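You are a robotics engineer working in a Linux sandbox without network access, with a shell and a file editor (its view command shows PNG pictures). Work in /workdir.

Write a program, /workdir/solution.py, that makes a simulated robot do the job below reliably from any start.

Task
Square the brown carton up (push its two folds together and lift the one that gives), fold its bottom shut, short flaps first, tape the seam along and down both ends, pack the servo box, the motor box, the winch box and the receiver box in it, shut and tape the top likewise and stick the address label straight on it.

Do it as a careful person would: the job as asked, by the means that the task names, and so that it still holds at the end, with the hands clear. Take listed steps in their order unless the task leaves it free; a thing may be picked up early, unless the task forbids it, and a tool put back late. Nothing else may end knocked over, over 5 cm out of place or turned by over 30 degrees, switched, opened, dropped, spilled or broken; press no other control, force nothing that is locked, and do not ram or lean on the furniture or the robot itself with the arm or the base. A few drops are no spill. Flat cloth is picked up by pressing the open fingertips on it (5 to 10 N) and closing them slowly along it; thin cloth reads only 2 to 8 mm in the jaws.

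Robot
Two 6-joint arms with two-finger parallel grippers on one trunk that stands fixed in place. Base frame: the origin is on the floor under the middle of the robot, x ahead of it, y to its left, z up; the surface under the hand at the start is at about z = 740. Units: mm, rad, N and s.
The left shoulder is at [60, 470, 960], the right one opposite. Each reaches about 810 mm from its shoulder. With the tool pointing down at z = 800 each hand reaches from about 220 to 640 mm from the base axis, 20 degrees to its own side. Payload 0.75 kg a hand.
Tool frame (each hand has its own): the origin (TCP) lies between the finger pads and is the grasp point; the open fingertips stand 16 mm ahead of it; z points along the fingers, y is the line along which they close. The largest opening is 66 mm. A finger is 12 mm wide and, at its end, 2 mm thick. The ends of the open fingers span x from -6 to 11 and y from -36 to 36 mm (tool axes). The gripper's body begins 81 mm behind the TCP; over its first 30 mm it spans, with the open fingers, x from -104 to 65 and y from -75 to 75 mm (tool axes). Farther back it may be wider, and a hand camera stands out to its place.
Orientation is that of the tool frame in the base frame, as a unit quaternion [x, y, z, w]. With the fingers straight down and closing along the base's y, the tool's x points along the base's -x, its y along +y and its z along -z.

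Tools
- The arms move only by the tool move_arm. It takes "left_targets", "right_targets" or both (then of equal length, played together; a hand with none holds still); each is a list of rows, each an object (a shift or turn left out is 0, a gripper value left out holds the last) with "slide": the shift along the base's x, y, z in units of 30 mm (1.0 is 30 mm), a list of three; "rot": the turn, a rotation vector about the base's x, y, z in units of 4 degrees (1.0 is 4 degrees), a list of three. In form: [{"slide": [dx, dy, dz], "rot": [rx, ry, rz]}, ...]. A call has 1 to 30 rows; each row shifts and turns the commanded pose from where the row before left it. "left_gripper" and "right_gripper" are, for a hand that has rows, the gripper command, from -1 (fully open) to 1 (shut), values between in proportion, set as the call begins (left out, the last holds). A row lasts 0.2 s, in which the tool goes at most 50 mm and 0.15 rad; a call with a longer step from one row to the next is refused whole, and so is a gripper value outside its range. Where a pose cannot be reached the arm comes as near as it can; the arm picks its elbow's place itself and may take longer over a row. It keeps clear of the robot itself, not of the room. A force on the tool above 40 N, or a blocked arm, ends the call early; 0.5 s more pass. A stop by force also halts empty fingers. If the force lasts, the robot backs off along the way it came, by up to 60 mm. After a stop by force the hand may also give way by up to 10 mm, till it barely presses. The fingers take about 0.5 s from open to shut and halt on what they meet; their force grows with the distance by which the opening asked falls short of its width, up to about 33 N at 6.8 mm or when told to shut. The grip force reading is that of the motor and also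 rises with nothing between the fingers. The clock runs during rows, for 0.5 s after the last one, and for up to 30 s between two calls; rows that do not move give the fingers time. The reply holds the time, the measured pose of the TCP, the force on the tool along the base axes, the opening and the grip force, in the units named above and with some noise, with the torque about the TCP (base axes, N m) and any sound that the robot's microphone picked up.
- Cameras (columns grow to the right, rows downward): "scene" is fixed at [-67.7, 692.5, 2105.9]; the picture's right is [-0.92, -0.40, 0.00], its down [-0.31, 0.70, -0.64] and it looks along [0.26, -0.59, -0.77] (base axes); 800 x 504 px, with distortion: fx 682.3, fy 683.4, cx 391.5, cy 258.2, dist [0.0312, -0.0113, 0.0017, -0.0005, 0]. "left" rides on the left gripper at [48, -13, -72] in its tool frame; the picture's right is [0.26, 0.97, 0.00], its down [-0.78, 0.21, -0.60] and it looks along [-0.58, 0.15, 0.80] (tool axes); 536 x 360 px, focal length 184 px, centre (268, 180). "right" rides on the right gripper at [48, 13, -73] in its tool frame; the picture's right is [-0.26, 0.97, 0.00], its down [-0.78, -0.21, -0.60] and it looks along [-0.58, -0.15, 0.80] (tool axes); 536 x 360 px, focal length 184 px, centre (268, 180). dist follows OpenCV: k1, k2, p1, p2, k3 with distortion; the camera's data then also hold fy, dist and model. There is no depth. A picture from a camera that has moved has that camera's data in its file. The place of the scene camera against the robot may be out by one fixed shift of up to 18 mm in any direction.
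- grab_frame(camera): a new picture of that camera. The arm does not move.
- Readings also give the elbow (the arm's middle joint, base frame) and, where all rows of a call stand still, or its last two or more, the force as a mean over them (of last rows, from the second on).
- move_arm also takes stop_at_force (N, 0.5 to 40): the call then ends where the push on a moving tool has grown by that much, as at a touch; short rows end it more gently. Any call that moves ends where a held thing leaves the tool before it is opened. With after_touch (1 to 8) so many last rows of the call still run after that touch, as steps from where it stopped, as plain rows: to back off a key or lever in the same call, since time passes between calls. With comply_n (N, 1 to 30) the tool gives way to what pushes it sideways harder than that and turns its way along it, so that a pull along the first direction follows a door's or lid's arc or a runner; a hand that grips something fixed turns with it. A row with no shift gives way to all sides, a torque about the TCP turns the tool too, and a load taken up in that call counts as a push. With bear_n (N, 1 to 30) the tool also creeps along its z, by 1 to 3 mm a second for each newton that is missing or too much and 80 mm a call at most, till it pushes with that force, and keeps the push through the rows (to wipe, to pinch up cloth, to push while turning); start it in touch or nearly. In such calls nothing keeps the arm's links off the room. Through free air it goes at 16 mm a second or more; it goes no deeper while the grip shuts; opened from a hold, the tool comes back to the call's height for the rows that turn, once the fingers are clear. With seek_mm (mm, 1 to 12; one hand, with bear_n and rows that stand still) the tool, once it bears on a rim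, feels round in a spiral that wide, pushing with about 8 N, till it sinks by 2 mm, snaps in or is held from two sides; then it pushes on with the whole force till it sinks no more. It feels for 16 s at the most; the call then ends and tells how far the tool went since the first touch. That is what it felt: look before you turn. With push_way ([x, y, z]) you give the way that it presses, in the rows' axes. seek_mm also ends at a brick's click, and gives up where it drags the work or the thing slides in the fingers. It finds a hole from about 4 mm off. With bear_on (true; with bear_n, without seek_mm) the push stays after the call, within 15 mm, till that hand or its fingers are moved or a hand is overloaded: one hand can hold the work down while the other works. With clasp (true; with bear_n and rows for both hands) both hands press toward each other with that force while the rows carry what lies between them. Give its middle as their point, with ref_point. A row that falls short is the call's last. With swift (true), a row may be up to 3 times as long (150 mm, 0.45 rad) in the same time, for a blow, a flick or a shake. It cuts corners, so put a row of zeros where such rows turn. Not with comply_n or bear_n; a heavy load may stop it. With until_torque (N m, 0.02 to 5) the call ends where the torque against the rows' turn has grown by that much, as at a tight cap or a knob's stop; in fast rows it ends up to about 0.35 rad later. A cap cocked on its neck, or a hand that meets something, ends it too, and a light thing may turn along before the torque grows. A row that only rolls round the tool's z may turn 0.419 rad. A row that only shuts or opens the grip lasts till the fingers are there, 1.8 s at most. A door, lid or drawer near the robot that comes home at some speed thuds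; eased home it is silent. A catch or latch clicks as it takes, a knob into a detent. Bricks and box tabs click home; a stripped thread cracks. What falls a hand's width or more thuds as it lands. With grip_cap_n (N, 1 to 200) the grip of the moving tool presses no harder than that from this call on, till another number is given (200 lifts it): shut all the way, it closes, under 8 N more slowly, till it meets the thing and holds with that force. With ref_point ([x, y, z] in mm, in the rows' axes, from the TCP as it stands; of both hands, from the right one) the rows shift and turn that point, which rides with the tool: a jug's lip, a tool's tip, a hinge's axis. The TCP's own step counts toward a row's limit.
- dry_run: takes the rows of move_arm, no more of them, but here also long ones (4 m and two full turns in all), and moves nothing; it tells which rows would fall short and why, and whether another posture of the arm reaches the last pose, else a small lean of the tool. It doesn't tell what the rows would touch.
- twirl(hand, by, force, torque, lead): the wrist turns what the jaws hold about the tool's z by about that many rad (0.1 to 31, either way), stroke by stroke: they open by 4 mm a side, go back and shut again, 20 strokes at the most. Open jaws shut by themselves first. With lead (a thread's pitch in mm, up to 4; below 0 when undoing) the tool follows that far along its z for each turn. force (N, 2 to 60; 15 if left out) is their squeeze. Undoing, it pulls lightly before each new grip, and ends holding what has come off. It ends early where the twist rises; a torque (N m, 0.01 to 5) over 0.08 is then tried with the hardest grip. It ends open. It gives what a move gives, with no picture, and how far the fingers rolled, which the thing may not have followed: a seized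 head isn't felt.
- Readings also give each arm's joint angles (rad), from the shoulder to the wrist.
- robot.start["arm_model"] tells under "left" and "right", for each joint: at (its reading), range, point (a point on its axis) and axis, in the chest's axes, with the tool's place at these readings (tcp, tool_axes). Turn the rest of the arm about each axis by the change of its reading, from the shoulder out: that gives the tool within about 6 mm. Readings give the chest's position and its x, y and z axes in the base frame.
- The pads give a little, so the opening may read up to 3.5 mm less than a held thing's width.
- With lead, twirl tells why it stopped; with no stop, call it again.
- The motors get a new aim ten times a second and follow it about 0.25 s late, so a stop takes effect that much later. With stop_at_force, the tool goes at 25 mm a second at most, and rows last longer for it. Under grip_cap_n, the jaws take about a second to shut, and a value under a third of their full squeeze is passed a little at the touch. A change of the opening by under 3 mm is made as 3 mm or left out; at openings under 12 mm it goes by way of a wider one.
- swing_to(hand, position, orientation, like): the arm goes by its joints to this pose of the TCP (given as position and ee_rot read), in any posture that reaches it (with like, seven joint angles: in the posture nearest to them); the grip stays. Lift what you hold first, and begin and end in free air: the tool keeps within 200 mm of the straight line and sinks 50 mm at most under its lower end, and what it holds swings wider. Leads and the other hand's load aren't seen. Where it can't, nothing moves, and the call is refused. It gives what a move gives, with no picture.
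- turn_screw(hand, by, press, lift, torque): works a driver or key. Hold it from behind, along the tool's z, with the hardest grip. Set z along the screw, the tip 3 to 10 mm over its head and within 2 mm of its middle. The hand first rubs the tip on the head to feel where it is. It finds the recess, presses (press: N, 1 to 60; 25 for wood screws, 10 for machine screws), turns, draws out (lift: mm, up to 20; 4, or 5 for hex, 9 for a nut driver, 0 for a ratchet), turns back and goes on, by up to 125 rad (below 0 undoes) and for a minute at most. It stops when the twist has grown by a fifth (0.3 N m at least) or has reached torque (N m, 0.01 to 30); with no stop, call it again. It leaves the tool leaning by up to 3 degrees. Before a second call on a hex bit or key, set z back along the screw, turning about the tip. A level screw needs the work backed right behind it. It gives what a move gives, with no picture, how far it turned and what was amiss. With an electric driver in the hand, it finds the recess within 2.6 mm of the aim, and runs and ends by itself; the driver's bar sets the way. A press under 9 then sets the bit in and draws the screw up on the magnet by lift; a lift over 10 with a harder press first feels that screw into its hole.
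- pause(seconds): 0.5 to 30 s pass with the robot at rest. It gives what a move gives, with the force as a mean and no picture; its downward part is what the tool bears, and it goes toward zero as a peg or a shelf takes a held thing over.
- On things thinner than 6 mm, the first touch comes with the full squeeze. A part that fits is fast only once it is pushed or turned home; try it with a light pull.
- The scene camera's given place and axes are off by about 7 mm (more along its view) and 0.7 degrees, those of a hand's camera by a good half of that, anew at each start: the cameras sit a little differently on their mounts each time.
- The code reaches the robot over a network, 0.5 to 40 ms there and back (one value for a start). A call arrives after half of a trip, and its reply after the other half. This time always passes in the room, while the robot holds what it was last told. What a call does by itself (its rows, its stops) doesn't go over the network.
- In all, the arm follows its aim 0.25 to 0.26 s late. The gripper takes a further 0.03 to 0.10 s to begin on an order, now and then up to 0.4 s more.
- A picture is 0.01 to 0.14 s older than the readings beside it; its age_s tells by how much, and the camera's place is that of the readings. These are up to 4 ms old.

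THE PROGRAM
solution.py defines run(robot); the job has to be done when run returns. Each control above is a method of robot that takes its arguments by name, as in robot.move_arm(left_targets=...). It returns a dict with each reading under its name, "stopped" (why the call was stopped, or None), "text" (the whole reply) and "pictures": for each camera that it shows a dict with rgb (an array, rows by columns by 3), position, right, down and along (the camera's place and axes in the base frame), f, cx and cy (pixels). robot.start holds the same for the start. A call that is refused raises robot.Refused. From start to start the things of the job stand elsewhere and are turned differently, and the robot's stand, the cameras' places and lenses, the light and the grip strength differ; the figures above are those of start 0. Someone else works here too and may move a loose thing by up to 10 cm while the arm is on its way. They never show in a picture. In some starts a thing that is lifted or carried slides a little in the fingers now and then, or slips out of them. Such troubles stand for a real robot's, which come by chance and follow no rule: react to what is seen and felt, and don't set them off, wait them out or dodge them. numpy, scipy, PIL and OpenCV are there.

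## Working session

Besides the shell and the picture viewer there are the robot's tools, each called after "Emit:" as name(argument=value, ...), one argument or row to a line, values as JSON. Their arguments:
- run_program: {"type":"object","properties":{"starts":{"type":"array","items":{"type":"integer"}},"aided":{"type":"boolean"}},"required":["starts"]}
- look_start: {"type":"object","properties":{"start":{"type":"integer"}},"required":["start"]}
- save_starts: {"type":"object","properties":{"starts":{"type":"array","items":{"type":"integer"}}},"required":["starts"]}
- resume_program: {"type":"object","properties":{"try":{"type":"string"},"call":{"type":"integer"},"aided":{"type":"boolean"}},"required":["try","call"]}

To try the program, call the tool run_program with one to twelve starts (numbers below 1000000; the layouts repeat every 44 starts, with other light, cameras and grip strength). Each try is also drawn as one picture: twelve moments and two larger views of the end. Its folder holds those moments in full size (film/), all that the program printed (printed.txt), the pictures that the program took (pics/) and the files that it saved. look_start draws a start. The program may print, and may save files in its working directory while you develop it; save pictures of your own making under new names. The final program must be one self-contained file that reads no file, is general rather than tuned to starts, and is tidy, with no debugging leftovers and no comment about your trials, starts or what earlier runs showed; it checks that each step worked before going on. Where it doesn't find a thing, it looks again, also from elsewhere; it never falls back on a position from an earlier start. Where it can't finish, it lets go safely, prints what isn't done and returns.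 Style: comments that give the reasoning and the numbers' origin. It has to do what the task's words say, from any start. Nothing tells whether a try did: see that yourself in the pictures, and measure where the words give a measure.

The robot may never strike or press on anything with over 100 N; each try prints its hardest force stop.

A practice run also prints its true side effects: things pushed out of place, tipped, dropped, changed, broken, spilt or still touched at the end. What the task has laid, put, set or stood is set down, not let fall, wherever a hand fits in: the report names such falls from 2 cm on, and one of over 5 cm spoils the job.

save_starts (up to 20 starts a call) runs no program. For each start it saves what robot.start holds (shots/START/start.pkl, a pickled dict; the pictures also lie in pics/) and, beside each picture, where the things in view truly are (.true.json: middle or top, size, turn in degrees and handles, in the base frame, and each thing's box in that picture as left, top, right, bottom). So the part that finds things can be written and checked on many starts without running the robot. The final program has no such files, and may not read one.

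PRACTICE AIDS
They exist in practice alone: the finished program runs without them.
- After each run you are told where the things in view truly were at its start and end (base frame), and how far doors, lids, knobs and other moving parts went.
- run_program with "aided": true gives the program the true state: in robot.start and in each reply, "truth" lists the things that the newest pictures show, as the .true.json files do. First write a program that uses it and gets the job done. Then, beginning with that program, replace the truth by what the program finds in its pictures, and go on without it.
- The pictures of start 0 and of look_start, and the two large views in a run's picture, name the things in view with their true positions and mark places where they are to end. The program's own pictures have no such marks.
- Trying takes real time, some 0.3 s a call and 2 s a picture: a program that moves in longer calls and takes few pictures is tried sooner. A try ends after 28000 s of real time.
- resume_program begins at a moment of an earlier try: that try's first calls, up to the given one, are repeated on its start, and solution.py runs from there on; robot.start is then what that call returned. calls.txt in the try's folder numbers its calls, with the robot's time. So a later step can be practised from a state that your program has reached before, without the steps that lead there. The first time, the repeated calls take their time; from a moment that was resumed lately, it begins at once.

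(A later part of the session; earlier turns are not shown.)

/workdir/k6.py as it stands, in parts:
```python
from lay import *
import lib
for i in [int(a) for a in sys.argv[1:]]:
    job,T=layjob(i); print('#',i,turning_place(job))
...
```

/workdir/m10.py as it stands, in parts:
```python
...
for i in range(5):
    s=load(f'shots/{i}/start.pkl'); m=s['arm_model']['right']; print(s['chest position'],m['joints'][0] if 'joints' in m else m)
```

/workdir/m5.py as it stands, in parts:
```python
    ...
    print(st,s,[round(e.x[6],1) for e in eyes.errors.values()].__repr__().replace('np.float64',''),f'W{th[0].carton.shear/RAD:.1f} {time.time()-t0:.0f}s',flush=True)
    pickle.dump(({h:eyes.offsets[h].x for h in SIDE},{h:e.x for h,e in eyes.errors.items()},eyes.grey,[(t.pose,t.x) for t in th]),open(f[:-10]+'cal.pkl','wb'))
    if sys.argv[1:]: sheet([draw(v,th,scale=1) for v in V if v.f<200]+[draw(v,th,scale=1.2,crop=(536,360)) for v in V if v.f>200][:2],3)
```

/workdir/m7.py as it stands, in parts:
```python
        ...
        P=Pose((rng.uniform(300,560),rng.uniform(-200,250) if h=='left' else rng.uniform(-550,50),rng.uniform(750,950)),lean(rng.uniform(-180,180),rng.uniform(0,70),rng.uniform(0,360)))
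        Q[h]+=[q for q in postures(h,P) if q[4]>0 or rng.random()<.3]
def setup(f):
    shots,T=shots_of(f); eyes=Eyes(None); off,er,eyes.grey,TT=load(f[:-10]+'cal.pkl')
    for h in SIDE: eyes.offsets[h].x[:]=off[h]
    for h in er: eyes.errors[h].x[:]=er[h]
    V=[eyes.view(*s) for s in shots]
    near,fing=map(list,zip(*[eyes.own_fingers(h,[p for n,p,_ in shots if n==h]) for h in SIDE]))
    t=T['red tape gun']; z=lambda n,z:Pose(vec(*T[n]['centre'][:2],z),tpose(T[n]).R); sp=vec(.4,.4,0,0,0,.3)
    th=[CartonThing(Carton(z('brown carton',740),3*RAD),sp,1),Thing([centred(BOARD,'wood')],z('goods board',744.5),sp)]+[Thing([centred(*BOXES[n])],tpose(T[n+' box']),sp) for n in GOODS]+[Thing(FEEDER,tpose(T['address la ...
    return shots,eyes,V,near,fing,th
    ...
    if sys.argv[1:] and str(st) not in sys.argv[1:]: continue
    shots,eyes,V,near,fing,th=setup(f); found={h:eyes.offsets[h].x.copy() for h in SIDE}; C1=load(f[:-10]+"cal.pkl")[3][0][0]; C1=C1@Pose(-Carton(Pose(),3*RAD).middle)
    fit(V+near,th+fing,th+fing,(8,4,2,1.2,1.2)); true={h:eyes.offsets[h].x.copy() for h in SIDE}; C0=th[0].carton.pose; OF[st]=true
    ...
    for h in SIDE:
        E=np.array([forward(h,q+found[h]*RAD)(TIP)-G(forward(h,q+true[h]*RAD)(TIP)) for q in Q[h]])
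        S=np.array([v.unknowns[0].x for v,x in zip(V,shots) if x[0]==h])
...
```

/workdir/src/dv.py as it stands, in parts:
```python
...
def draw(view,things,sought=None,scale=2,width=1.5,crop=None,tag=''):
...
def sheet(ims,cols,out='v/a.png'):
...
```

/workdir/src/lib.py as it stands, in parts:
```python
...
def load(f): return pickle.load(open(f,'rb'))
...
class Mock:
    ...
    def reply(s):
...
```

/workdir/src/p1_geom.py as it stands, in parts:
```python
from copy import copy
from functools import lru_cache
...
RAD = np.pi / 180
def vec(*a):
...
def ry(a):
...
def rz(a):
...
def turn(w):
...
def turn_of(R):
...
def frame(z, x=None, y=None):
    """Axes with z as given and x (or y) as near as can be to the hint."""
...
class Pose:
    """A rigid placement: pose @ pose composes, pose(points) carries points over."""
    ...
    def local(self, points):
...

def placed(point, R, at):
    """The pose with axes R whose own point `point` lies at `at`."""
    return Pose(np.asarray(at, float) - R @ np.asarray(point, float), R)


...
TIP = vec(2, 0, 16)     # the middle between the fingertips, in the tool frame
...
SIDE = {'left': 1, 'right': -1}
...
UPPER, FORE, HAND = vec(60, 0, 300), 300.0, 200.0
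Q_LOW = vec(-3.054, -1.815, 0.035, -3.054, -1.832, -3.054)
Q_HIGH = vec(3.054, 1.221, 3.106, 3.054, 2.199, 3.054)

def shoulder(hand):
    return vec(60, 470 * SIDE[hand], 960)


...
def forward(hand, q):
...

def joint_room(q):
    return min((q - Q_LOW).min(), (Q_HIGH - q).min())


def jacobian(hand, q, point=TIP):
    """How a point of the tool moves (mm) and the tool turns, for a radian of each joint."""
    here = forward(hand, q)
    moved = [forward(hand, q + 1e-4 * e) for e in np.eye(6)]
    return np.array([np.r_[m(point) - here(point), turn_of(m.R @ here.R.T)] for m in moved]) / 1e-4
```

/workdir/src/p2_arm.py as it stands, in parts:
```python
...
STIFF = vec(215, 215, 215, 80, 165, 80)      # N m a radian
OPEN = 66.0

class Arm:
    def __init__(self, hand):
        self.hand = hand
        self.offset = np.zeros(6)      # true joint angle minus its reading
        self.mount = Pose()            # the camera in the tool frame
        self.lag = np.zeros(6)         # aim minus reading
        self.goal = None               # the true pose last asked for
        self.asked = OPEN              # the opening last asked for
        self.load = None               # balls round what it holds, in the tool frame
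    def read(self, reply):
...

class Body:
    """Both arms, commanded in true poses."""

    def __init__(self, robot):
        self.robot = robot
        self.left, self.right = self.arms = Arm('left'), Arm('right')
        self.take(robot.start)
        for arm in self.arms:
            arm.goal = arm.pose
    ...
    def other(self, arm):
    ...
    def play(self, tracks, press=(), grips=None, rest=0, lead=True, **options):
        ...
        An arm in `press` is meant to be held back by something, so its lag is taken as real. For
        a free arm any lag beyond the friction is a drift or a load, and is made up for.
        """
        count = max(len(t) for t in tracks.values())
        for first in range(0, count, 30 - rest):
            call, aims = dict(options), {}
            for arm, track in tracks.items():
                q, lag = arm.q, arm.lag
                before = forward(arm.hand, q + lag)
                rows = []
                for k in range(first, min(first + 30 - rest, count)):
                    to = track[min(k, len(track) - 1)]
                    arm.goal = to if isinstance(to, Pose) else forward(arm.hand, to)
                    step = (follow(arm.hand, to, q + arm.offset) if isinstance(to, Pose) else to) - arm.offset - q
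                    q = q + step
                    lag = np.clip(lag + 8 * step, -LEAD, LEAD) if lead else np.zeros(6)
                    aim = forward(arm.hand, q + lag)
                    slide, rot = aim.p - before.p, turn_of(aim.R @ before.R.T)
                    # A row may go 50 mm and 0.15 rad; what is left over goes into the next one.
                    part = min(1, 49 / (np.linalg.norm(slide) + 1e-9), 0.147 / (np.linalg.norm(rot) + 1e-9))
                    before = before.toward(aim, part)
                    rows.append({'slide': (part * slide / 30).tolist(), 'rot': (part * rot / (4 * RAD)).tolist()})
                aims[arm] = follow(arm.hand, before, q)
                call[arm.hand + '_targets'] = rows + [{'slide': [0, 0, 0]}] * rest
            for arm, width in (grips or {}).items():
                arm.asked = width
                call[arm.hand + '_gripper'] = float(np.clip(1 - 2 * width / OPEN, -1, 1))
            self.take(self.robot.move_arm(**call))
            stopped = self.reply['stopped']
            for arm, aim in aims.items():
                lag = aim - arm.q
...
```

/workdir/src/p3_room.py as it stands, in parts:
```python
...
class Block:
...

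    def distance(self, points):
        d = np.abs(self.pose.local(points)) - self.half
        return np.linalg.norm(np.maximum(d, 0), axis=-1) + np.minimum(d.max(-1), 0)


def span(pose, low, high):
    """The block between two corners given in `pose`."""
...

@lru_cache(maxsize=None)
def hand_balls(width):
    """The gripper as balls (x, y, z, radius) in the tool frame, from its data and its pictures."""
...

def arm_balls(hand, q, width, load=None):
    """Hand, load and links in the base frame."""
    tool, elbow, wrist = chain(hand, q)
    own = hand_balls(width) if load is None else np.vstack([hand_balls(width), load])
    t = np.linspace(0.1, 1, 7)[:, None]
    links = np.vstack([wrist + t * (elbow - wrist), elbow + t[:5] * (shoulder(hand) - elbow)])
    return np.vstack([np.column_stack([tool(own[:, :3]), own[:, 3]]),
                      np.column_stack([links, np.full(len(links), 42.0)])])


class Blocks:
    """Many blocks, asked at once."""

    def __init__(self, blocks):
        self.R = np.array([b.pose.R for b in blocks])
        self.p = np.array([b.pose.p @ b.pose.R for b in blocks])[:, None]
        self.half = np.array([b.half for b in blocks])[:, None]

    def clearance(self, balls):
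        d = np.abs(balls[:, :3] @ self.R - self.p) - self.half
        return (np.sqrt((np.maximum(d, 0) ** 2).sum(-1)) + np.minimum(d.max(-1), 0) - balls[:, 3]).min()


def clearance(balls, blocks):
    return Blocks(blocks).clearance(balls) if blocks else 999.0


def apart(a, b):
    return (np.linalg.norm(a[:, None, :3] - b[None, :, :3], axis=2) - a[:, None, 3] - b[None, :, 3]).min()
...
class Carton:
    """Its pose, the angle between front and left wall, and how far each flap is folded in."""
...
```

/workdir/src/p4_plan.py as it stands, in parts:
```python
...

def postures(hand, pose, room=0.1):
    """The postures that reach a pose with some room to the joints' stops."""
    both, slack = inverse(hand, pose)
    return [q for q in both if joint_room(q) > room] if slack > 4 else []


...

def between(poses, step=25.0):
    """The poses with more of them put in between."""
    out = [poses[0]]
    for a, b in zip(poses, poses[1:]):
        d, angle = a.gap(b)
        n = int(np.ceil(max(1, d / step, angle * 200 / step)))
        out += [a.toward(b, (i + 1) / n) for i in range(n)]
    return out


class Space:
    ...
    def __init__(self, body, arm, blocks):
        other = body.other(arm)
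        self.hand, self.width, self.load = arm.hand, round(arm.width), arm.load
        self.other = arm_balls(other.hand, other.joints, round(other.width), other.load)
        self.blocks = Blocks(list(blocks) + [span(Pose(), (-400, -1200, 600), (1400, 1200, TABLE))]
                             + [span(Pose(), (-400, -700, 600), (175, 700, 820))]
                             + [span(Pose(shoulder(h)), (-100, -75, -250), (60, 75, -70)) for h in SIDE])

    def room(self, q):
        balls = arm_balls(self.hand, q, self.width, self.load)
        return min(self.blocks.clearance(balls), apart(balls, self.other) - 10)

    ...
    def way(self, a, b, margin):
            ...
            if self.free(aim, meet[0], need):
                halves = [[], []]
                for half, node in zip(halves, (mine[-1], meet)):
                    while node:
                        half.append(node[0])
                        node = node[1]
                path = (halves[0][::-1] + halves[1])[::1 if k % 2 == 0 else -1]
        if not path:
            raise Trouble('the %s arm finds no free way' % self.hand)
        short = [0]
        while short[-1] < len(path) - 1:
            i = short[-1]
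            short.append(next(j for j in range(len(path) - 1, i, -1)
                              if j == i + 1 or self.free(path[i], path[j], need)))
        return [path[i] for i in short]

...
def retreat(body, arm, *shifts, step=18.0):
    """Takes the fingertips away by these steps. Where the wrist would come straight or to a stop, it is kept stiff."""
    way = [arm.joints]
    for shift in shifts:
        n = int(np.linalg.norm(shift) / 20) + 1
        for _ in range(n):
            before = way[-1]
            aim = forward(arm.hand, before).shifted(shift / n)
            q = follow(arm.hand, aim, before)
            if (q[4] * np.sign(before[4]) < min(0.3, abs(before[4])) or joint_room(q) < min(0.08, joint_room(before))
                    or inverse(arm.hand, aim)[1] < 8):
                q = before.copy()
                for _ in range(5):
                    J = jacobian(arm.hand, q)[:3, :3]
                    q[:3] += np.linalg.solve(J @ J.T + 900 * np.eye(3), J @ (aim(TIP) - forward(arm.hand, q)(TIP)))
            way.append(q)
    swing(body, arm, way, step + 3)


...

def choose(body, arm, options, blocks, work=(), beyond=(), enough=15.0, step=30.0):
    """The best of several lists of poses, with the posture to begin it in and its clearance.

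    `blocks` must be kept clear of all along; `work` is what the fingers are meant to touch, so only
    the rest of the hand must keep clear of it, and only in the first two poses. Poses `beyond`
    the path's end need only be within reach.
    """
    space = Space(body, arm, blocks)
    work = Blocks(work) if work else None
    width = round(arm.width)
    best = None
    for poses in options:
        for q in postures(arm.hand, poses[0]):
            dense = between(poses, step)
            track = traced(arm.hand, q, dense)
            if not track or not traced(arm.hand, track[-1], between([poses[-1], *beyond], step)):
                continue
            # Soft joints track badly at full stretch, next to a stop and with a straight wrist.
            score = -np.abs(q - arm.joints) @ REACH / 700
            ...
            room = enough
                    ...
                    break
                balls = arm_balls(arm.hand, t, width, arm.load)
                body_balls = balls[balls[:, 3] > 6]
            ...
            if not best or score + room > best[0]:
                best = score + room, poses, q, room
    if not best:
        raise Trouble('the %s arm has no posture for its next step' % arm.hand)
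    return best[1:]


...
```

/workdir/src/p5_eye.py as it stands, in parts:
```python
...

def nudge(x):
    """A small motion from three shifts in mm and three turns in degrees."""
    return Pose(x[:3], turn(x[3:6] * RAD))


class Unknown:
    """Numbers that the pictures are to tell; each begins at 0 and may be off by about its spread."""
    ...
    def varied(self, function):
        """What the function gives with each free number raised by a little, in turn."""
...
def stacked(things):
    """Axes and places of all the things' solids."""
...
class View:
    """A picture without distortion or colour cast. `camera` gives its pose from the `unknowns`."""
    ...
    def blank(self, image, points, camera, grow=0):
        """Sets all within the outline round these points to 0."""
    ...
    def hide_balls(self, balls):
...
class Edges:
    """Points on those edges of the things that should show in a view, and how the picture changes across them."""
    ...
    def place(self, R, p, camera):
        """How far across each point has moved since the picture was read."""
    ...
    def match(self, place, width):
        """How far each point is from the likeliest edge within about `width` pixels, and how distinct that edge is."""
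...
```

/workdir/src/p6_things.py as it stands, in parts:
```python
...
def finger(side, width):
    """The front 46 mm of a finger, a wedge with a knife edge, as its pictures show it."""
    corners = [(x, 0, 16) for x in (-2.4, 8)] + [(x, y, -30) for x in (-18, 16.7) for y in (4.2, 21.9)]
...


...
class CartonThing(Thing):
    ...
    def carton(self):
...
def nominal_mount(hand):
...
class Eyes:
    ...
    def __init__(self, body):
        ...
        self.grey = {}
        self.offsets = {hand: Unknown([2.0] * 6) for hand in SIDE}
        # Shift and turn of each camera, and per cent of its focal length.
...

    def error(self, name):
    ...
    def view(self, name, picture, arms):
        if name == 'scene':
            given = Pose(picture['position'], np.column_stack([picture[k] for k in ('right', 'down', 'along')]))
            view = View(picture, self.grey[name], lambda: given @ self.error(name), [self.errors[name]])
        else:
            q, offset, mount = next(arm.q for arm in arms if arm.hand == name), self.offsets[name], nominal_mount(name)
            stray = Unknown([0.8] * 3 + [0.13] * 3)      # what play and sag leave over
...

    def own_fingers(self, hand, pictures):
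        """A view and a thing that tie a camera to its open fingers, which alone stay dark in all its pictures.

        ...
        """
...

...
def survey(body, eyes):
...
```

```bash
cd /workdir && cat > m12.py <<'E'
# per-view camera poses with covariance, things pinned to truth; lens as a per-view unknown
import sys,glob; sys.path.insert(0,'src'); from lib import *
from m7 import setup
OUT={}
for f in sorted(glob.glob('runs/089_*/survey.pkl')):
    st=int(f.split('start')[1].split('/')[0]); shots,eyes,V,near,fing,th=setup(f)
    fit(V+near,th+fing,th+fing,(8,4,2,1.2))
    for v,s in zip(V,shots):
        if s[0]!='scene': v.unknowns[0].spread[:]=[8]*3+[1]*3
    fit(V+near,th+fing,th+fing,(3,2,1.2,1.2))
    print(st,{n:round(e.x[6],1) for n,e in eyes.errors.items()},eyes.errors['scene'].x[:6],[round(TT['centre'][2],1) for TT in [load(f)[1][k] for k in('brown carton','goods board','address label')]])
    R,p=stacked(th); rec=[]
    for v,s in zip(V,shots):
        if s[0]=='scene': continue
        u=v.unknowns[0]; e=Edges(v,th,th[:-1],4); c=v.camera(); pl=e.place(R,p,c); miss,tr=e.match(pl,1.2)
        J=(np.array([e.place(R,p,c2) for c2 in u.varied(v.camera)])-pl)/LITTLE; w=tr*np.where(e.plain,.3,1)/(1.7+(1.5*v.f/e.depth)**2)/2
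        q=[a.q for a in s[2] if a.hand==s[0]][0]
        rec.append((s[0],q,forward(s[0],q+eyes.offsets[s[0]].x*RAD)@nudge(u.x),J*w@J.T))
    OUT[st]=rec
pickle.dump(OUT,open('poses.pkl','wb'))
E
python m12.py; cat > m13.py <<'E'
import sys; sys.path.insert(0,'src'); from lib import *
D=load('poses.pkl'); np.set_printoptions(precision=2)
def diff(A,B): M=A.inv()@B; return np.r_[M.p,turn_of(M.R)/RAD]
def links(h,q,x):
    global UPPER,FORE,HAND
    U,F,H=UPPER,FORE,HAND; UPPER=U+vec(x[0],0,x[1]); FORE=F+x[2]; P=forward(h,q); UPPER,FORE=U,F; return P
C={'off':(6,2,lambda h,q,x:forward(h,q+x*RAD)),'mshift':(3,2,lambda h,q,x:forward(h,q)@Pose(x)),'mrot':(3,.3,lambda h,q,x:forward(h,q)@Pose(R=turn(x*RAD))),
 'bxy':(2,3,lambda h,q,x:Pose([*x,0])@forward(h,q)),'bz':(1,3,lambda h,q,x:Pose([0,0,x[0]])@forward(h,q)),
 'btilt':(2,.3,lambda h,q,x:Pose(shoulder(h),turn(np.r_[x,0]*RAD))@Pose(-shoulder(h))@forward(h,q)),
 'gain':(6,.3,lambda h,q,x:forward(h,q+x*RAD*q)),'sin':(6,.3,lambda h,q,x:forward(h,q+x*RAD*np.sin(q))),'cos':(6,.3,lambda h,q,x:forward(h,q+x*RAD*np.cos(q))),'links':(3,2,links)}
G=[]
for st,rec in D.items():
    for h in SIDE:
        r=[x for x in rec if x[0]==h]; x0=np.zeros(6)
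        for _ in range(3):
            y=np.concatenate([diff(forward(h,q+x0*RAD),P) for _,q,P,_ in r]); J=np.array([np.concatenate([diff(forward(h,q+x0*RAD),forward(h,q+(x0+e*.01)*RAD))/.01 for _,q,P,_ in r]) for e in np.eye(6)]).T
            W=np.tile([1,1,1,5,5,5],len(r)); x0=x0+np.linalg.lstsq(J*W[:,None],y*W,rcond=None)[0]
        y=np.concatenate([diff(forward(h,q+x0*RAD),P) for _,q,P,_ in r])
        Js={k:np.array([np.concatenate([diff(forward(h,q+x0*RAD),fn(h,q+x0*RAD,e*.01))/.01 for _,q,P,_ in r]) for e in np.eye(n)]).T for k,(n,_,fn) in C.items()}
        from scipy.linalg import block_diag
        G.append((st,h,y+Js['off']@x0,Js,block_diag(*[np.linalg.inv(N+np.diag([1/64]*3+[1]*3)) for *_,N in r])))
from scipy.optimize import minimize
K=list(C)
def nll(s,keys):
    t=0
    for st,h,y,Js,S in G:
        M=S*s[0]**2+np.diag(np.tile([s[1]**2]*3+[s[2]**2]*3,len(y)//6))+sum(a*a*Js[k]@Js[k].T for k,a in zip(keys,s[3:])); t+=y@np.linalg.solve(M,y)+np.linalg.slogdet(M)[1]
    return t/2
for extra in [[]]+[[k] for k in K[3:]]+[K[3:]]:
    keys=K[:3]+extra; r=minimize(lambda z:nll(np.exp(z),keys),np.log([1,.5,.08]+[C[k][1] for k in keys]),method='L-BFGS-B')
    print(extra,round(r.fun,1),np.exp(r.x))
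E
python m13.py
```

```text
0 {'left': np.float64(-0.7), 'right': np.float64(0.3), 'scene': np.float64(-0.3)} [ 2.9  0.7 -5.9  0.2  0.4  0.3] [742.0, 744.0, 815.0]
10 {'left': np.float64(-0.3), 'right': np.float64(-0.9), 'scene': np.float64(-0.3)} [-12.8  -5.5  -3.1  -0.3  -0.3  -0.3] [742.0, 744.0, 815.0]
11 {'left': np.float64(0.0), 'right': np.float64(0.7), 'scene': np.float64(-0.0)} [ 4.6 -5.  -5.4 -0.9 -0.5 -0.3] [742.0, 744.0, 815.0]
18 {'left': np.float64(-0.2), 'right': np.float64(-0.9), 'scene': np.float64(0.0)} [  2.7 -16.2  -1.3  -0.4  -0.    0.2] [742.0, 744.0, 815.0]
19 {'left': np.float64(-0.9), 'right': np.float64(0.2), 'scene': np.float64(-0.6)} [ 7.8 -3.  -5.4 -0.5 -0.3 -0.4] [742.0, 744.0, 815.0]
2 {'left': np.float64(0.0), 'right': np.float64(-0.2), 'scene': np.float64(-1.2)} [22.7  4.2  9.3 -0.2 -0.6  0.1] [742.0, 744.0, 815.0]
3 {'left': np.float64(-0.6), 'right': np.float64(0.0), 'scene': np.float64(-0.7)} [ 4.6  2.7  8.6 -0.2  0.4  0. ] [742.0, 744.0, 815.0]
4 {'left': np.float64(-0.3), 'right': np.float64(-0.7), 'scene': np.float64(-0.2)} [-3.5 -0.1 -2.6 -0.1  0.3  0.7] [742.0, 744.0, 815.0]
6 {'left': np.float64(-0.2), 'right': np.float64(-0.4), 'scene': np.float64(-0.2)} [-11.7   3.6  -3.6   0.7  -0.3   0.5] [742.0, 744.0, 815.0]
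7 {'left': np.float64(0.2), 'right': np.float64(-0.3), 'scene': np.float64(0.0)} [-0.8  1.1 -2.  -0.5  0.2 -0.3] [742.0, 744.0, 815.0]
8 {'left': np.float64(-0.5), 'right': np.float64(-0.9), 'scene': np.float64(-0.6)} [-12.4   4.2  -0.1  -0.1  -0.1   0.9] [742.0, 744.0, 815.0]
9 {'left': np.float64(0.1), 'right': np.float64(-0.7), 'scene': np.float64(0.0)} [-13.4   4.4  -2.6  -0.4  -0.5   0.5] [742.0, 744.0, 815.0]
[] 706.2 [0.92 2.09 0.21 1.51 1.25 0.13]
['bxy'] 550.0 [0.91 1.07 0.19 1.48 1.08 0.13 3.51]
['bz'] 672.6 [1.07 1.72 0.15 1.51 1.79 0.15 3.86]
['btilt'] 661.9 [0.81 2.08 0.16 1.5  1.13 0.14 0.33]
['gain'] 698.1 [1.03 1.91 0.17 1.53 1.21 0.14 0.1 ]
['sin'] 688.6 [1.04 1.87 0.16 1.52 1.16 0.14 0.17]
['cos'] 706.2 [0.92 2.09 0.21 1.51 1.25 0.13 0.  ]
['links'] 706.2 [0.92 2.09 0.21 1.51 1.25 0.13 2.  ]
['bxy', 'bz', 'btilt', 'gain', 'sin', 'cos', 'links'] 489.9 [0.66 1.06 0.16 1.47 0.87 0.14 3.4  2.2  0.27 0.02 0.   0.06 2.  ]
```

```bash
cd /workdir && python - <<'E'
src=open('m13.py').read().split('for extra in')[0]
src=src.replace("""    global UPPER,FORE,HAND
    U,F,H=UPPER,FORE,HAND; UPPER=U+vec(x[0],0,x[1]); FORE=F+x[2]; P=forward(h,q); UPPER,FORE=U,F; return P""","""    import lib
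    U,F=lib.UPPER,lib.FORE; lib.UPPER=U+vec(x[0],0,x[1]); lib.FORE=F+x[2]; P=forward(h,q); lib.UPPER,lib.FORE=U,F; return P""")
exec(src)
for extra in [['links'],['bxy','bz','btilt'],['bxy','bz','btilt','links']]:
    keys=K[:3]+extra; r=minimize(lambda z:nll(np.exp(z),keys),np.log([1,.5,.08]+[C[k][1] for k in keys]),method='L-BFGS-B'); s=np.exp(r.x)
    print(extra,round(r.fun,1),s)
np.set_printoptions(precision=1)
for st,h,y,Js,S in G:
    M=S*s[0]**2+np.diag(np.tile([s[1]**2]*3+[s[2]**2]*3,len(y)//6))+sum(a*a*Js[k]@Js[k].T for k,a in zip(keys,s[3:])); al=np.linalg.solve(M,y)
    print(st,h[0],*[f'{k}{a*a*Js[k].T@al}' for k,a in zip(keys,s[3:]) if k in('bxy','bz','btilt','links')],end='\n' if h=='right' else '  ')
E
```

```text
['links'] 668.5 [1.13 1.26 0.19 1.51 2.05 0.13 2.19]
['bxy', 'bz', 'btilt'] 490.9 [0.68 1.05 0.17 1.47 0.91 0.14 3.35 2.26 0.27]
['bxy', 'bz', 'btilt', 'links'] 490.9 [0.68 1.05 0.17 1.47 0.91 0.14 3.35 2.26 0.27 0.  ]
0 l bxy[3.6 3. ] bz[2.7] btilt[-0.   0.7] links[0. 0. 0.]  0 r bxy[-0.8 -1.3] bz[-2.5] btilt[0.1 0.2] links[-0. -0. -0.]
10 l bxy[-5.9  2.5] bz[1.7] btilt[-0.1  0.1] links[-0. -0. -0.]  10 r bxy[-7.9 -3.3] bz[-0.7] btilt[0.2 0. ] links[0. 0. 0.]
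11 l bxy[-0.3 -2.2] bz[1.4] btilt[ 0.  -0.2] links[-0. -0. -0.]  11 r bxy[ 3.7 -0. ] bz[-0.4] btilt[0.2 0. ] links[-0.  0.  0.]
18 l bxy[4.9 1.4] bz[0.3] btilt[0.1 0.3] links[0. 0. 0.]  18 r bxy[-3.9 -5. ] bz[-4.3] btilt[-0.1  0.3] links[0. 0. 0.]
19 l bxy[-3.2  1.2] bz[1.2] btilt[0.1 0.2] links[-0. -0.  0.]  19 r bxy[ 6.5 -2.1] bz[-2.] btilt[ 0.5 -0.1] links[-0. -0.  0.]
2 l bxy[ 1.8 -1.7] bz[1.3] btilt[0.2 0. ] links[0. 0. 0.]  2 r bxy[6.2 0. ] bz[-0.7] btilt[0.  0.2] links[-0. -0.  0.]
3 l bxy[-2.6  1. ] bz[1.6] btilt[-0.   0.1] links[0. 0. 0.]  3 r bxy[0.1 0.4] bz[-1.2] btilt[0.  0.1] links[-0. -0. -0.]
4 l bxy[-2.4  2.7] bz[-0.1] btilt[-0.1  0.4] links[-0. -0. -0.]  4 r bxy[2.  0.3] bz[-0.1] btilt[-0.3 -0. ] links[0. 0. 0.]
6 l bxy[-0.7 -3.2] bz[1.4] btilt[ 0.2 -0.2] links[-0.  0. -0.]  6 r bxy[-7.2  0.7] bz[-2.6] btilt[0.  0.4] links[-0. -0.  0.]
7 l bxy[ 5.6 -2.7] bz[-1.3] btilt[-0.   0.2] links[-0. -0. -0.]  7 r bxy[1.4 1.2] bz[-2.5] btilt[0.  0.6] links[-0. -0.  0.]
8 l bxy[-1.1  1.7] bz[1.1] btilt[-0.1  0. ] links[-0. -0. -0.]  8 r bxy[0.2 0.7] bz[-2.5] btilt[0.2 0.2] links[-0. -0.  0.]
9 l bxy[ 1.9 -3. ] bz[-0.1] btilt[0.3 0.6] links[-0. -0. -0.]  9 r bxy[-3.7 -1.3] bz[-4.2] btilt[-0.   0.4] links[-0. -0.  0.]
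```

```bash
cd /workdir && rm -rf old/src_prerefactor && cp -r src old/src_prerefactor && mkdir -p old/scripts && mv k*.py m[0-9]*.py cal1.py cal2.py old/scripts/ && cp old/scripts/m5.py old/scripts/m7.py . && python - <<'E'
import re
s=open('src/p1_geom.py').read()
a=s.index('def shoulder(hand)')
s=s[:a]+'''def joint_room(q):
    return min((q - Q_LOW).min(), (Q_HIGH - q).min())


class Links:
    """How an arm's six joint angles place its tool; the left arm mirrors the right."""

    def __init__(self, hand, error=Pose()):
        self.hand, self.side = hand, SIDE[hand]
        self.shoulder = Pose((60, 470 * self.side, 960)) @ error

    def chain(self, q):
        """Tool pose, elbow and wrist."""
        m = -self.side
        R = self.shoulder.R @ rz(m * q[0]) @ ry(q[1])
        elbow = self.shoulder.p + R @ UPPER
        R = R @ ry(q[2])
        wrist = elbow + R[:, 2] * FORE
        R = R @ rz(m * q[3]) @ ry(q[4]) @ rz(m * q[5])
        return Pose(wrist + R[:, 2] * HAND, R), elbow, wrist

    def forward(self, q):
        return self.chain(q)[0]

    def slack(self, pose):
        """By how many mm the arm is short of full stretch at a tool pose."""
        return np.linalg.norm(UPPER) + FORE - np.linalg.norm(pose.p - pose.R[:, 2] * HAND - self.shoulder.p)

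    def inverse(self, pose):
        """Both wrist postures for a tool pose."""
        m = -self.side
        d = self.shoulder.local(pose.p - pose.R[:, 2] * HAND)
        upper, r = np.linalg.norm(UPPER), np.linalg.norm(d)
        bend = np.arccos(np.clip((r * r - upper ** 2 - FORE ** 2) / (2 * upper * FORE), -1, 1))
        crank = np.arctan2(UPPER[0], UPPER[2])
        yaw = np.arctan2(d[1], d[0])
        q2 = (np.arctan2(np.hypot(d[0], d[1]), d[2]) - crank
              - np.arctan2(FORE * np.sin(bend), upper + FORE * np.cos(bend)))
        M = (self.shoulder.R @ rz(yaw) @ ry(q2 + bend + crank)).T @ pose.R
        return [vec(m * yaw, q2, bend + crank, m * np.arctan2(s * M[1, 2], s * M[0, 2]),
                    s * np.arccos(np.clip(M[2, 2], -1, 1)), m * np.arctan2(s * M[2, 1], -s * M[2, 0]))
                for s in (1, -1)]

    def follow(self, pose, near):
        """The posture for a pose that lies next to `near`, with the rolls unwrapped."""
        both = [near + (q - near + np.pi) % (2 * np.pi) - np.pi for q in self.inverse(pose)]
        return min(both, key=lambda q: np.abs(q - near).sum())

    def postures(self, pose):
        """The postures that reach a pose with some room to the joints' stops."""
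        return [q for q in self.inverse(pose) if joint_room(q) > 0.1] if self.slack(pose) > 4 else []

    def traced(self, q, poses):
        """The postures along poses, starting next to q; None if the arm cannot follow them."""
        track = []
        for pose in poses:
            before, q = q, self.follow(pose, q)
            if self.slack(pose) < 3 or joint_room(q) < 0.06 or (track and np.abs(q - before).max() > 0.9):
                return None
            track.append(q)
        return track

    def jacobian(self, q):
        """How the fingertips move (mm) for a radian of each joint."""
        here = self.forward(q)(TIP)
        return np.array([self.forward(q + 1e-4 * e)(TIP) - here for e in np.eye(6)]) / 1e-4
'''
s=s.replace('''def placed(point, R, at):''','''def nudge(x):
    """A small motion from three shifts in mm and three turns in degrees."""
    return Pose(x[:3], turn(x[3:6] * RAD))


def placed(point, R, at):''')
open('src/p1_geom.py','w').write(s)

s=open('src/p5_eye.py').read()
s=s.replace('''def nudge(x):
    """A small motion from three shifts in mm and three turns in degrees."""
    return Pose(x[:3], turn(x[3:6] * RAD))


''','')
open('src/p5_eye.py','w').write(s)

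s=open('src/p2_arm.py').read()
a=s.index('class Arm:'); b=s.index('class Body:')
s=s[:a]+'''class Arm(Links):
    def __init__(self, hand):
        super().__init__(hand)
        self.told = Links(hand)        # the arm as the robot takes it to be
        self.offset = np.zeros(6)      # true joint angle minus its reading
        self.lag = np.zeros(6)         # aim minus reading
        self.goal = None               # the true pose last asked for
        self.asked = OPEN              # the opening last asked for
        self.load = None               # balls round what it holds, in the tool frame

    def correct(self, errors):
        """Takes in the errors of its six readings (degrees) and of its shoulder's pose."""
        self.offset, self.shoulder = errors[:6] * RAD, self.told.shoulder @ nudge(errors[6:])
        return self

    def read(self, reply):
        self.q = np.array(reply[self.hand + '_joint angles'])[[0, 1, 3, 4, 5, 6]]
        self.width = reply[self.hand + '_gripper_width']

    @property
    def joints(self):
        return self.q + self.offset

    @property
    def pose(self):
        return self.forward(self.joints)

    def balls(self, q=None):
        """Hand, load and links as balls in the base frame."""
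        tool, elbow, wrist = self.chain(self.joints if q is None else q)
        own = hand_balls(round(self.width))
        own = own if self.load is None else np.vstack([own, self.load])
        t = np.linspace(0.1, 1, 7)[:, None]
        links = np.vstack([wrist + t * (elbow - wrist), elbow + t[:5] * (self.shoulder.p - elbow)])
        return np.vstack([np.column_stack([tool(own[:, :3]), own[:, 3]]), np.column_stack([links, [42.0] * len(links)])])

    def braced(self, pose, force, standing=False):
        """What to ask of the soft arm so that it is at `pose` while its tips push with `force`.

        While the arm stands, friction carries the load on its three pitch joints.
        """
        q = self.follow(pose, self.joints)
        give = self.jacobian(q) @ force / 1000 / STIFF
        return self.forward(q + give * (vec(1, 0, 0, 1, 0, 1) if standing else 1))


'''+s[b:]
s=s.replace("before = forward(arm.hand, q + lag)","before = arm.told.forward(q + lag)").replace("aim = forward(arm.hand, q + lag)","aim = arm.told.forward(q + lag)").replace("follow(arm.hand, before, q)","arm.told.follow(before, q)")
s=re.sub(r'\b(forward|follow)\(arm\.hand, ',r'arm.\1(',s)
r=open('src/p3_room.py').read()
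a=r.index('@lru_cache'); b=r.index('def arm_balls'); c=r.index('class Blocks')
s=s.replace('class Arm(Links):',r[a:b]+'class Arm(Links):')
r=r[:a]+r[c:]
r=r.replace('''def clearance(balls, blocks):
    return Blocks(blocks).clearance(balls) if blocks else 999.0


''','').replace('''    def distance(self, points):
        d = np.abs(self.pose.local(points)) - self.half
        return np.linalg.norm(np.maximum(d, 0), axis=-1) + np.minimum(d.max(-1), 0)

''','')
open('src/p2_arm.py','w').write(s); open('src/p3_room.py','w').write(r)

s=open('src/p4_plan.py').read()
a=s.index('def postures'); b=s.index('def between'); s=s[:a]+s[b:]
s=s.replace('''        other = body.other(arm)
        self.hand, self.width, self.load = arm.hand, round(arm.width), arm.load
        self.other = arm_balls(other.hand, other.joints, round(other.width), other.load)
''','''        self.arm, self.other = arm, body.other(arm).balls()
''').replace("[span(Pose(shoulder(h)), (-100, -75, -250), (60, 75, -70)) for h in SIDE]","[span(a.shoulder, (-100, -75, -250), (60, 75, -70)) for a in body.arms]")
s=s.replace("arm_balls(self.hand, q, self.width, self.load)","self.arm.balls(q)").replace("arm_balls(arm.hand, t, width, arm.load)","arm.balls(t)").replace("    width = round(arm.width)\n","")
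s=re.sub(r'\b(forward|follow)\(self\.hand, ',r'self.arm.\1(',s).replace("% self.hand","% self.arm.hand")
s=re.sub(r'inverse\(arm\.hand, (\w+)\)\[1\]',r'arm.slack(\1)',s)
s=re.sub(r'\b(forward|follow|postures|traced)\(arm\.hand, ',r'arm.\1(',s).replace("jacobian(arm.hand, q)[:3, :3]","arm.jacobian(q)[:3]")
s=s.replace('''def choose(body''','''Plan = namedtuple('Plan', 'arm path posture room')


def choose(body''').replace("best = score + room, poses, q, room","best = score + room, Plan(arm, poses, q, room)").replace("    return best[1:]\n","    return best[1]\n")
open('src/p4_plan.py','w').write(s)
s=open('src/p1_geom.py').read().replace("from copy import copy","from collections import namedtuple\nfrom copy import copy"); open('src/p1_geom.py','w').write(s)

s=open('src/p6_things.py').read()
s=s.replace("self.offsets = {hand: Unknown([2.0] * 6) for hand in SIDE}","self.joints = {hand: Unknown([1.6] * 6 + [3.5, 3.5, 2, 0.25, 0.25, 0]) for hand in SIDE}      # see Arm.correct")
a=s.index("            q, offset, mount = next"); b=s.index("    def own_fingers")
s=s[:a]+'''            own, errors, mount = next(arm for arm in arms if arm.hand == name), self.joints[name], nominal_mount(name)
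            stray = Unknown([0.8] * 3 + [0.13] * 3)      # what play and sag leave over
            view = View(picture, self.grey[name], lambda: own.correct(errors.x).pose @ nudge(stray.x) @ mount @ self.error(name),
                        [stray, errors, self.errors[name]])
        for arm in arms:
            balls = arm.correct(self.joints[arm.hand].x).balls()
            own_hand = len(hand_balls(0)) * (arm.hand == name)
            view.hide_balls(balls[own_hand:])
            for side in (1, -1) if own_hand else ():
                root = [(x, side * (arm.width / 2 + y), z) for x, y, z in
                        ((19, 42, -42), (-26, 6, -62), (-26, 45, -62), (15, 6, -66), (19, 45, -62))]
                view.blank(view.clear, arm.pose(np.vstack([finger(side, arm.width), root])), view.camera(), 4)
        return view

'''+s[b:]
open('src/p6_things.py','w').write(s)
s=open('m5.py').read().replace("eyes.offsets[h].x","eyes.joints[h].x").replace("[(t.pose,t.x) for t in th]","[(t.carton.pose if t is th[0] else t.pose,t.x) for t in th]"); open('m5.py','w').write(s)
s=open('m7.py').read().replace("eyes.offsets[h]","eyes.joints[h]").replace("postures(h,P)","Arm(h).postures(P)").replace("; C1=C1@Pose(-Carton(Pose(),3*RAD).middle)","")
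s=s.replace("forward(h,q+found[h]*RAD)(TIP)-G(forward(h,q+true[h]*RAD)(TIP))","A.forward(q+A.offset)(TIP)-G(B.forward(q+B.offset)(TIP))").replace("        E=np","        A,B=Arm(h).correct(found[h]),Arm(h).correct(true[h])\n        E=np")
open('m7.py','w').write(s)
E
grep -n "\.hand" src/p4_plan.py src/p2_arm.py | grep -v "arm.hand + \|% arm.hand\|% self.arm.hand\|self.hand +"; python m5.py && python m7.py
```

```text
src/p2_arm.py:175:        self.hands({arm: width}, **options)
0  ca[2,1,0]99 bo[0,1,0]97 se[-1,0,0]89 mo[-1,0,0]86 wi[-1,2,0]80 re[-1,2,0]78 la[-1,2,0]86 gu[0,3,2]94 [(-0.7), (0.2), (-0.3)] W2.9 8s
10  ca[8,2,1]99 bo[7,3,0]93 se[7,2,1]86 mo[7,1,0]84 wi[7,2,0]92 re[7,2,-2]72 la[7,2,0]85 gu[7,1,1]89 [(0.0), (-1.0), (-0.1)] W3.0 8s
11  ca[-3,-2,0]99 bo[-1,-1,-1]98 se[-1,-1,-1]90 mo[-1,-1,0]91 wi[-1,-2,-2]84 re[-1,-2,-1]85 la[-1,-3,-1]85 gu[-9,-1,1]96 [(0.1), (-0.0), (0.0)] W2.9 7s
18  ca[2,8,1]96 bo[0,8,1]96 se[-1,8,1]91 mo[0,7,-1]71 wi[-1,9,2]91 re[0,8,0]71 la[0,10,1]85 gu[4,9,2]96 [(-0.8), (-0.9), (0.2)] W3.0 8s
19  ca[-4,-3,0]99 bo[-1,-3,-1]97 se[-1,-2,-1]94 mo[-2,-3,-1]91 wi[-1,-3,-1]91 re[-2,-4,-3]77 la[-2,-4,-1]84 gu[-11,-4,2]83 [(-0.4), (-0.5), (-0.6)] W3.2 8s
2  ca[-5,1,-1]99 bo[-3,1,0]99 se[-4,0,0]83 mo[-4,1,-1]88 wi[-4,0,1]83 re[-4,1,-1]75 la[-4,0,0]86 gu[-11,1,1]95 [(-0.1), (-0.6), (-1.1)] W3.0 9s
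3  ca[2,0,0]99 bo[2,-1,0]99 se[1,0,1]95 mo[2,0,0]83 wi[2,0,-3]88 re[2,0,-3]83 la[2,-1,-1]86 gu[-3,0,0]94 [(-0.6), (-0.0), (-0.7)] W3.2 8s
4  ca[1,-2,0]99 bo[0,-1,0]98 se[0,-1,2]97 mo[0,-1,1]86 wi[1,-1,1]88 re[0,-1,0]77 la[0,-1,0]84 gu[-3,1,1]94 [(-0.2), (-0.4), (-0.2)] W3.0 7s
6  ca[6,2,0]99 bo[3,3,0]100 se[2,3,-1]93 mo[3,2,0]84 wi[3,3,0]96 re[3,3,0]73 la[3,4,0]83 gu[5,7,1]92 [(-0.2), (-0.2), (-0.2)] W2.9 8s
7  ca[-2,1,0]97 bo[-3,1,0]94 se[-5,1,0]85 mo[-4,1,-1]82 wi[-3,2,0]84 re[-3,1,-1]78 la[-3,3,0]85 gu[-4,3,0]96 [(0.6), (-0.3), (0.0)] W3.0 8s
8  ca[1,0,0]99 bo[0,-1,0]97 se[0,-1,1]91 mo[0,0,1]77 wi[0,0,-2]85 re[0,0,1]71 la[0,0,0]83 gu[-5,2,0]93 [(-0.4), (-0.8), (-0.6)] W2.9 8s
9  ca[3,3,0]99 bo[1,3,0]99 se[0,3,0]95 mo[1,2,0]89 wi[1,3,1]88 re[1,3,0]76 la[1,4,0]86 gu[27,13,1]37 [(-0.0), (-0.5), (-0.5)] W2.9 9s
0 l rms [0.1 0.1 0.1] max 0.4 cam [-1.3  0.3 -5.8 -0.6] stray 0.25 r rms [0.2 0.1 0.2] max 0.4 cam [6.3 0.8 4.5 0.1] stray 0.30
10 l rms [0.2 0.4 0.4] max 0.8 cam [ 4.8 -0.3 -2.5 -0. ] stray 0.21 r rms [0.5 0.2 0.1] max 1.1 cam [-2.5  2.1 -4.3 -1.1] stray 0.27
11 l rms [0.1 0.3 0.2] max 0.5 cam [-1.4  0.   2.8 -0.1] stray 0.25 r rms [0.4 0.1 0.2] max 0.8 cam [-2.5  3.   0.4  0.1] stray 0.33
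18 l rms [0.2 0.3 0.2] max 0.6 cam [ 2.5 -2.7  0.4 -0.8] stray 0.59 r rms [0.3 0.2 0.1] max 0.7 cam [-1.4  0.5 -5.2 -0.9] stray 0.54
19 l rms [0.3 0.  0.1] max 0.5 cam [ 1.3  1.7 -2.2 -0.4] stray 0.22 r rms [0.3 0.1 0.1] max 0.5 cam [ 2.5 -1.9  6.3 -0.5] stray 0.38
2 l rms [0.1 0.4 0.1] max 0.5 cam [ 0.4  1.8 -2.  -0. ] stray 0.23 r rms [0.4 0.2 0.1] max 0.7 cam [ 0.3  0.4  3.5 -0.6] stray 0.38
3 l rms [0.2 0.1 0. ] max 0.4 cam [ 1.4  0.3 -5.1 -0.7] stray 0.33 r rms [0.1 0.1 0. ] max 0.3 cam [ 0.8 -2.4  1.9 -0.1] stray 0.23
4 l rms [0.3 0.2 0.2] max 0.6 cam [-1.  -0.   0.2 -0.1] stray 0.24 r rms [0.1 0.2 0.1] max 0.3 cam [-2.1 -1.4 -5.7 -0.4] stray 0.48
6 l rms [0.2 0.2 0.1] max 0.4 cam [ 1.1  0.9  2.1 -0.3] stray 0.19 r rms [0.4 0.2 0.2] max 0.8 cam [-4.  -5.3 -4.1 -0.4] stray 0.34
7 l rms [0.1 0.1 0.2] max 0.3 cam [2.7 2.9 6.1 0.6] stray 0.23 r rms [0.1 0.1 0. ] max 0.3 cam [ 1.  -1.5  6.  -0.3] stray 0.35
8 l rms [0.1 0.1 0.2] max 0.4 cam [ 1.2 -2.7 -0.9 -0.3] stray 0.23 r rms [0.2 0.  0.1] max 0.3 cam [ 0.9 -5.8 -0.4 -0.9] stray 0.37
9 l rms [0.3 0.5 0.2] max 1.0 cam [-1.2 -3.2  3.2 -0. ] stray 0.21 r rms [0.3 0.5 0.4] max 1.3 cam [-1.2  1.3  0.4 -0.6] stray 0.60
```

```bash
cd /workdir && cat > g1.py <<'E'
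import sys,glob; sys.path.insert(0,'src'); from lib import *
from m7 import setup
ims=[]
for st in sys.argv[1:]:
    f=f'runs/089_start{st}/survey.pkl'; shots,eyes,V,near,fing,th=setup(f); th[-1].spread[:]=vec(.4,.4,0,0,0,.3)
    fit(V+near,th+fing,th[:-1]+fing,(8,4,2,1.2))
    n=[len(Edges(v,th,th[-1:],4).at) for v in V]
    for k in np.argsort(n)[::-1][:3]: ims.append(draw(V[k],th,th[-1:],scale=2.2 if V[k].f<200 else 3.5,crop=(530,400),tag=f'{st} {shots[k][0]}'))
sheet(ims,3)
E
python g1.py 9 19 11
```

```text
(no output)
```

View /workdir/v/a.png

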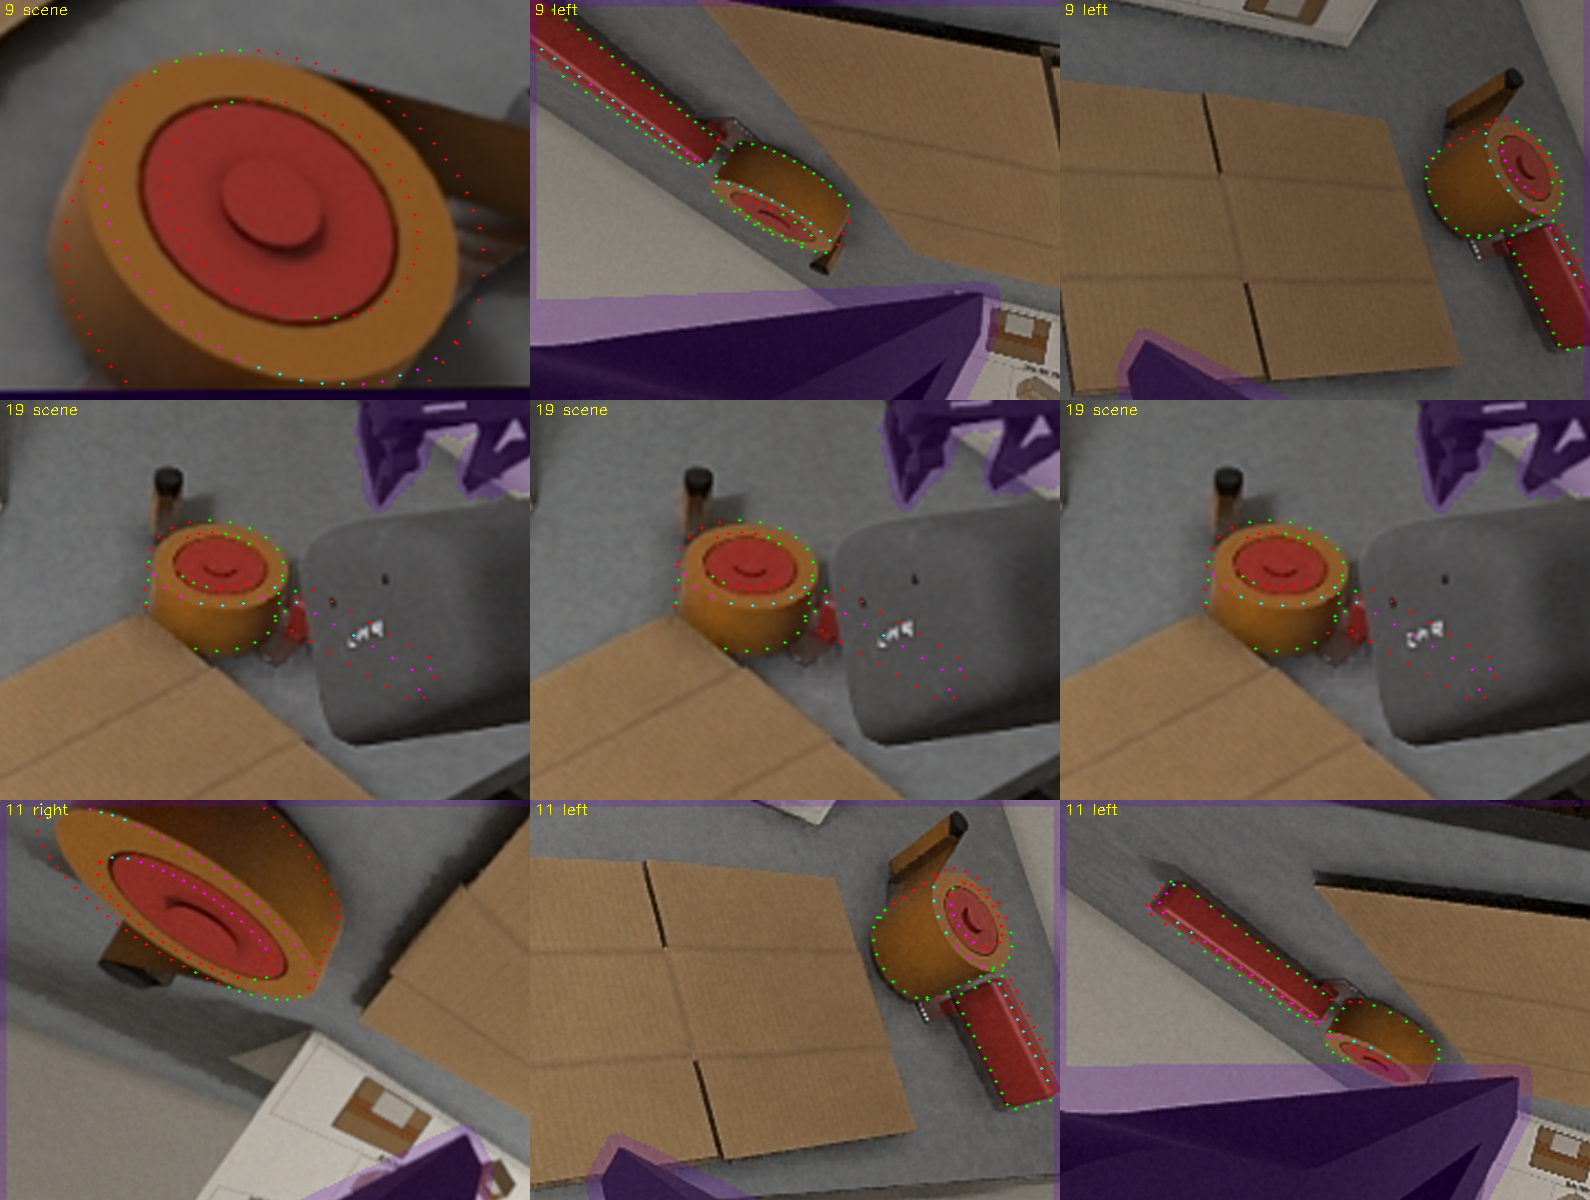

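```bash
cd /workdir && python - <<'E'
import sys,glob; sys.path.insert(0,'src'); from lib import *
ims=[]
for i in range(20):
    p=load(f'shots/{i}/start.pkl')['pictures']['scene']; print(i,I(p['position']),round(p['f']),p['rgb'].shape[:2],end=' | ')
    im=cv2.resize(p['rgb'][:,:,::-1],(320,202),interpolation=cv2.INTER_AREA); cv2.putText(im,str(i),(4,16),0,.6,(0,255,255),2); ims.append(im)
sheet(ims,5)
E
```

```text
0 [-68,692,2106] 682 (504, 800) | 1 [222,-625,1566] 565 (504, 800) | 2 [16,-422,1598] 682 (504, 800) | 3 [204,-594,1516] 502 (504, 800) | 4 [-102,998,1985] 682 (504, 800) | 5 [-88,373,1371] 650 (504, 800) | 6 [350,-270,1715] 488 (504, 800) | 7 [170,-29,1674] 486 (504, 800) | 8 [235,-583,1596] 565 (504, 800) | 9 [73,-672,1453] 682 (504, 800) | 10 [-386,776,1982] 682 (504, 800) | 11 [209,1104,1884] 682 (504, 800) | 12 [-107,327,1383] 657 (504, 800) | 13 [146,-594,1500] 611 (504, 800) | 14 [-4,442,1478] 682 (504, 800) | 15 [42,282,1546] 568 (504, 800) | 16 [-329,508,1809] 682 (504, 800) | 17 [-113,296,1393] 682 (504, 800) | 18 [158,479,1412] 612 (504, 800) | 19 [-501,501,2006] 682 (504, 800) | 
```

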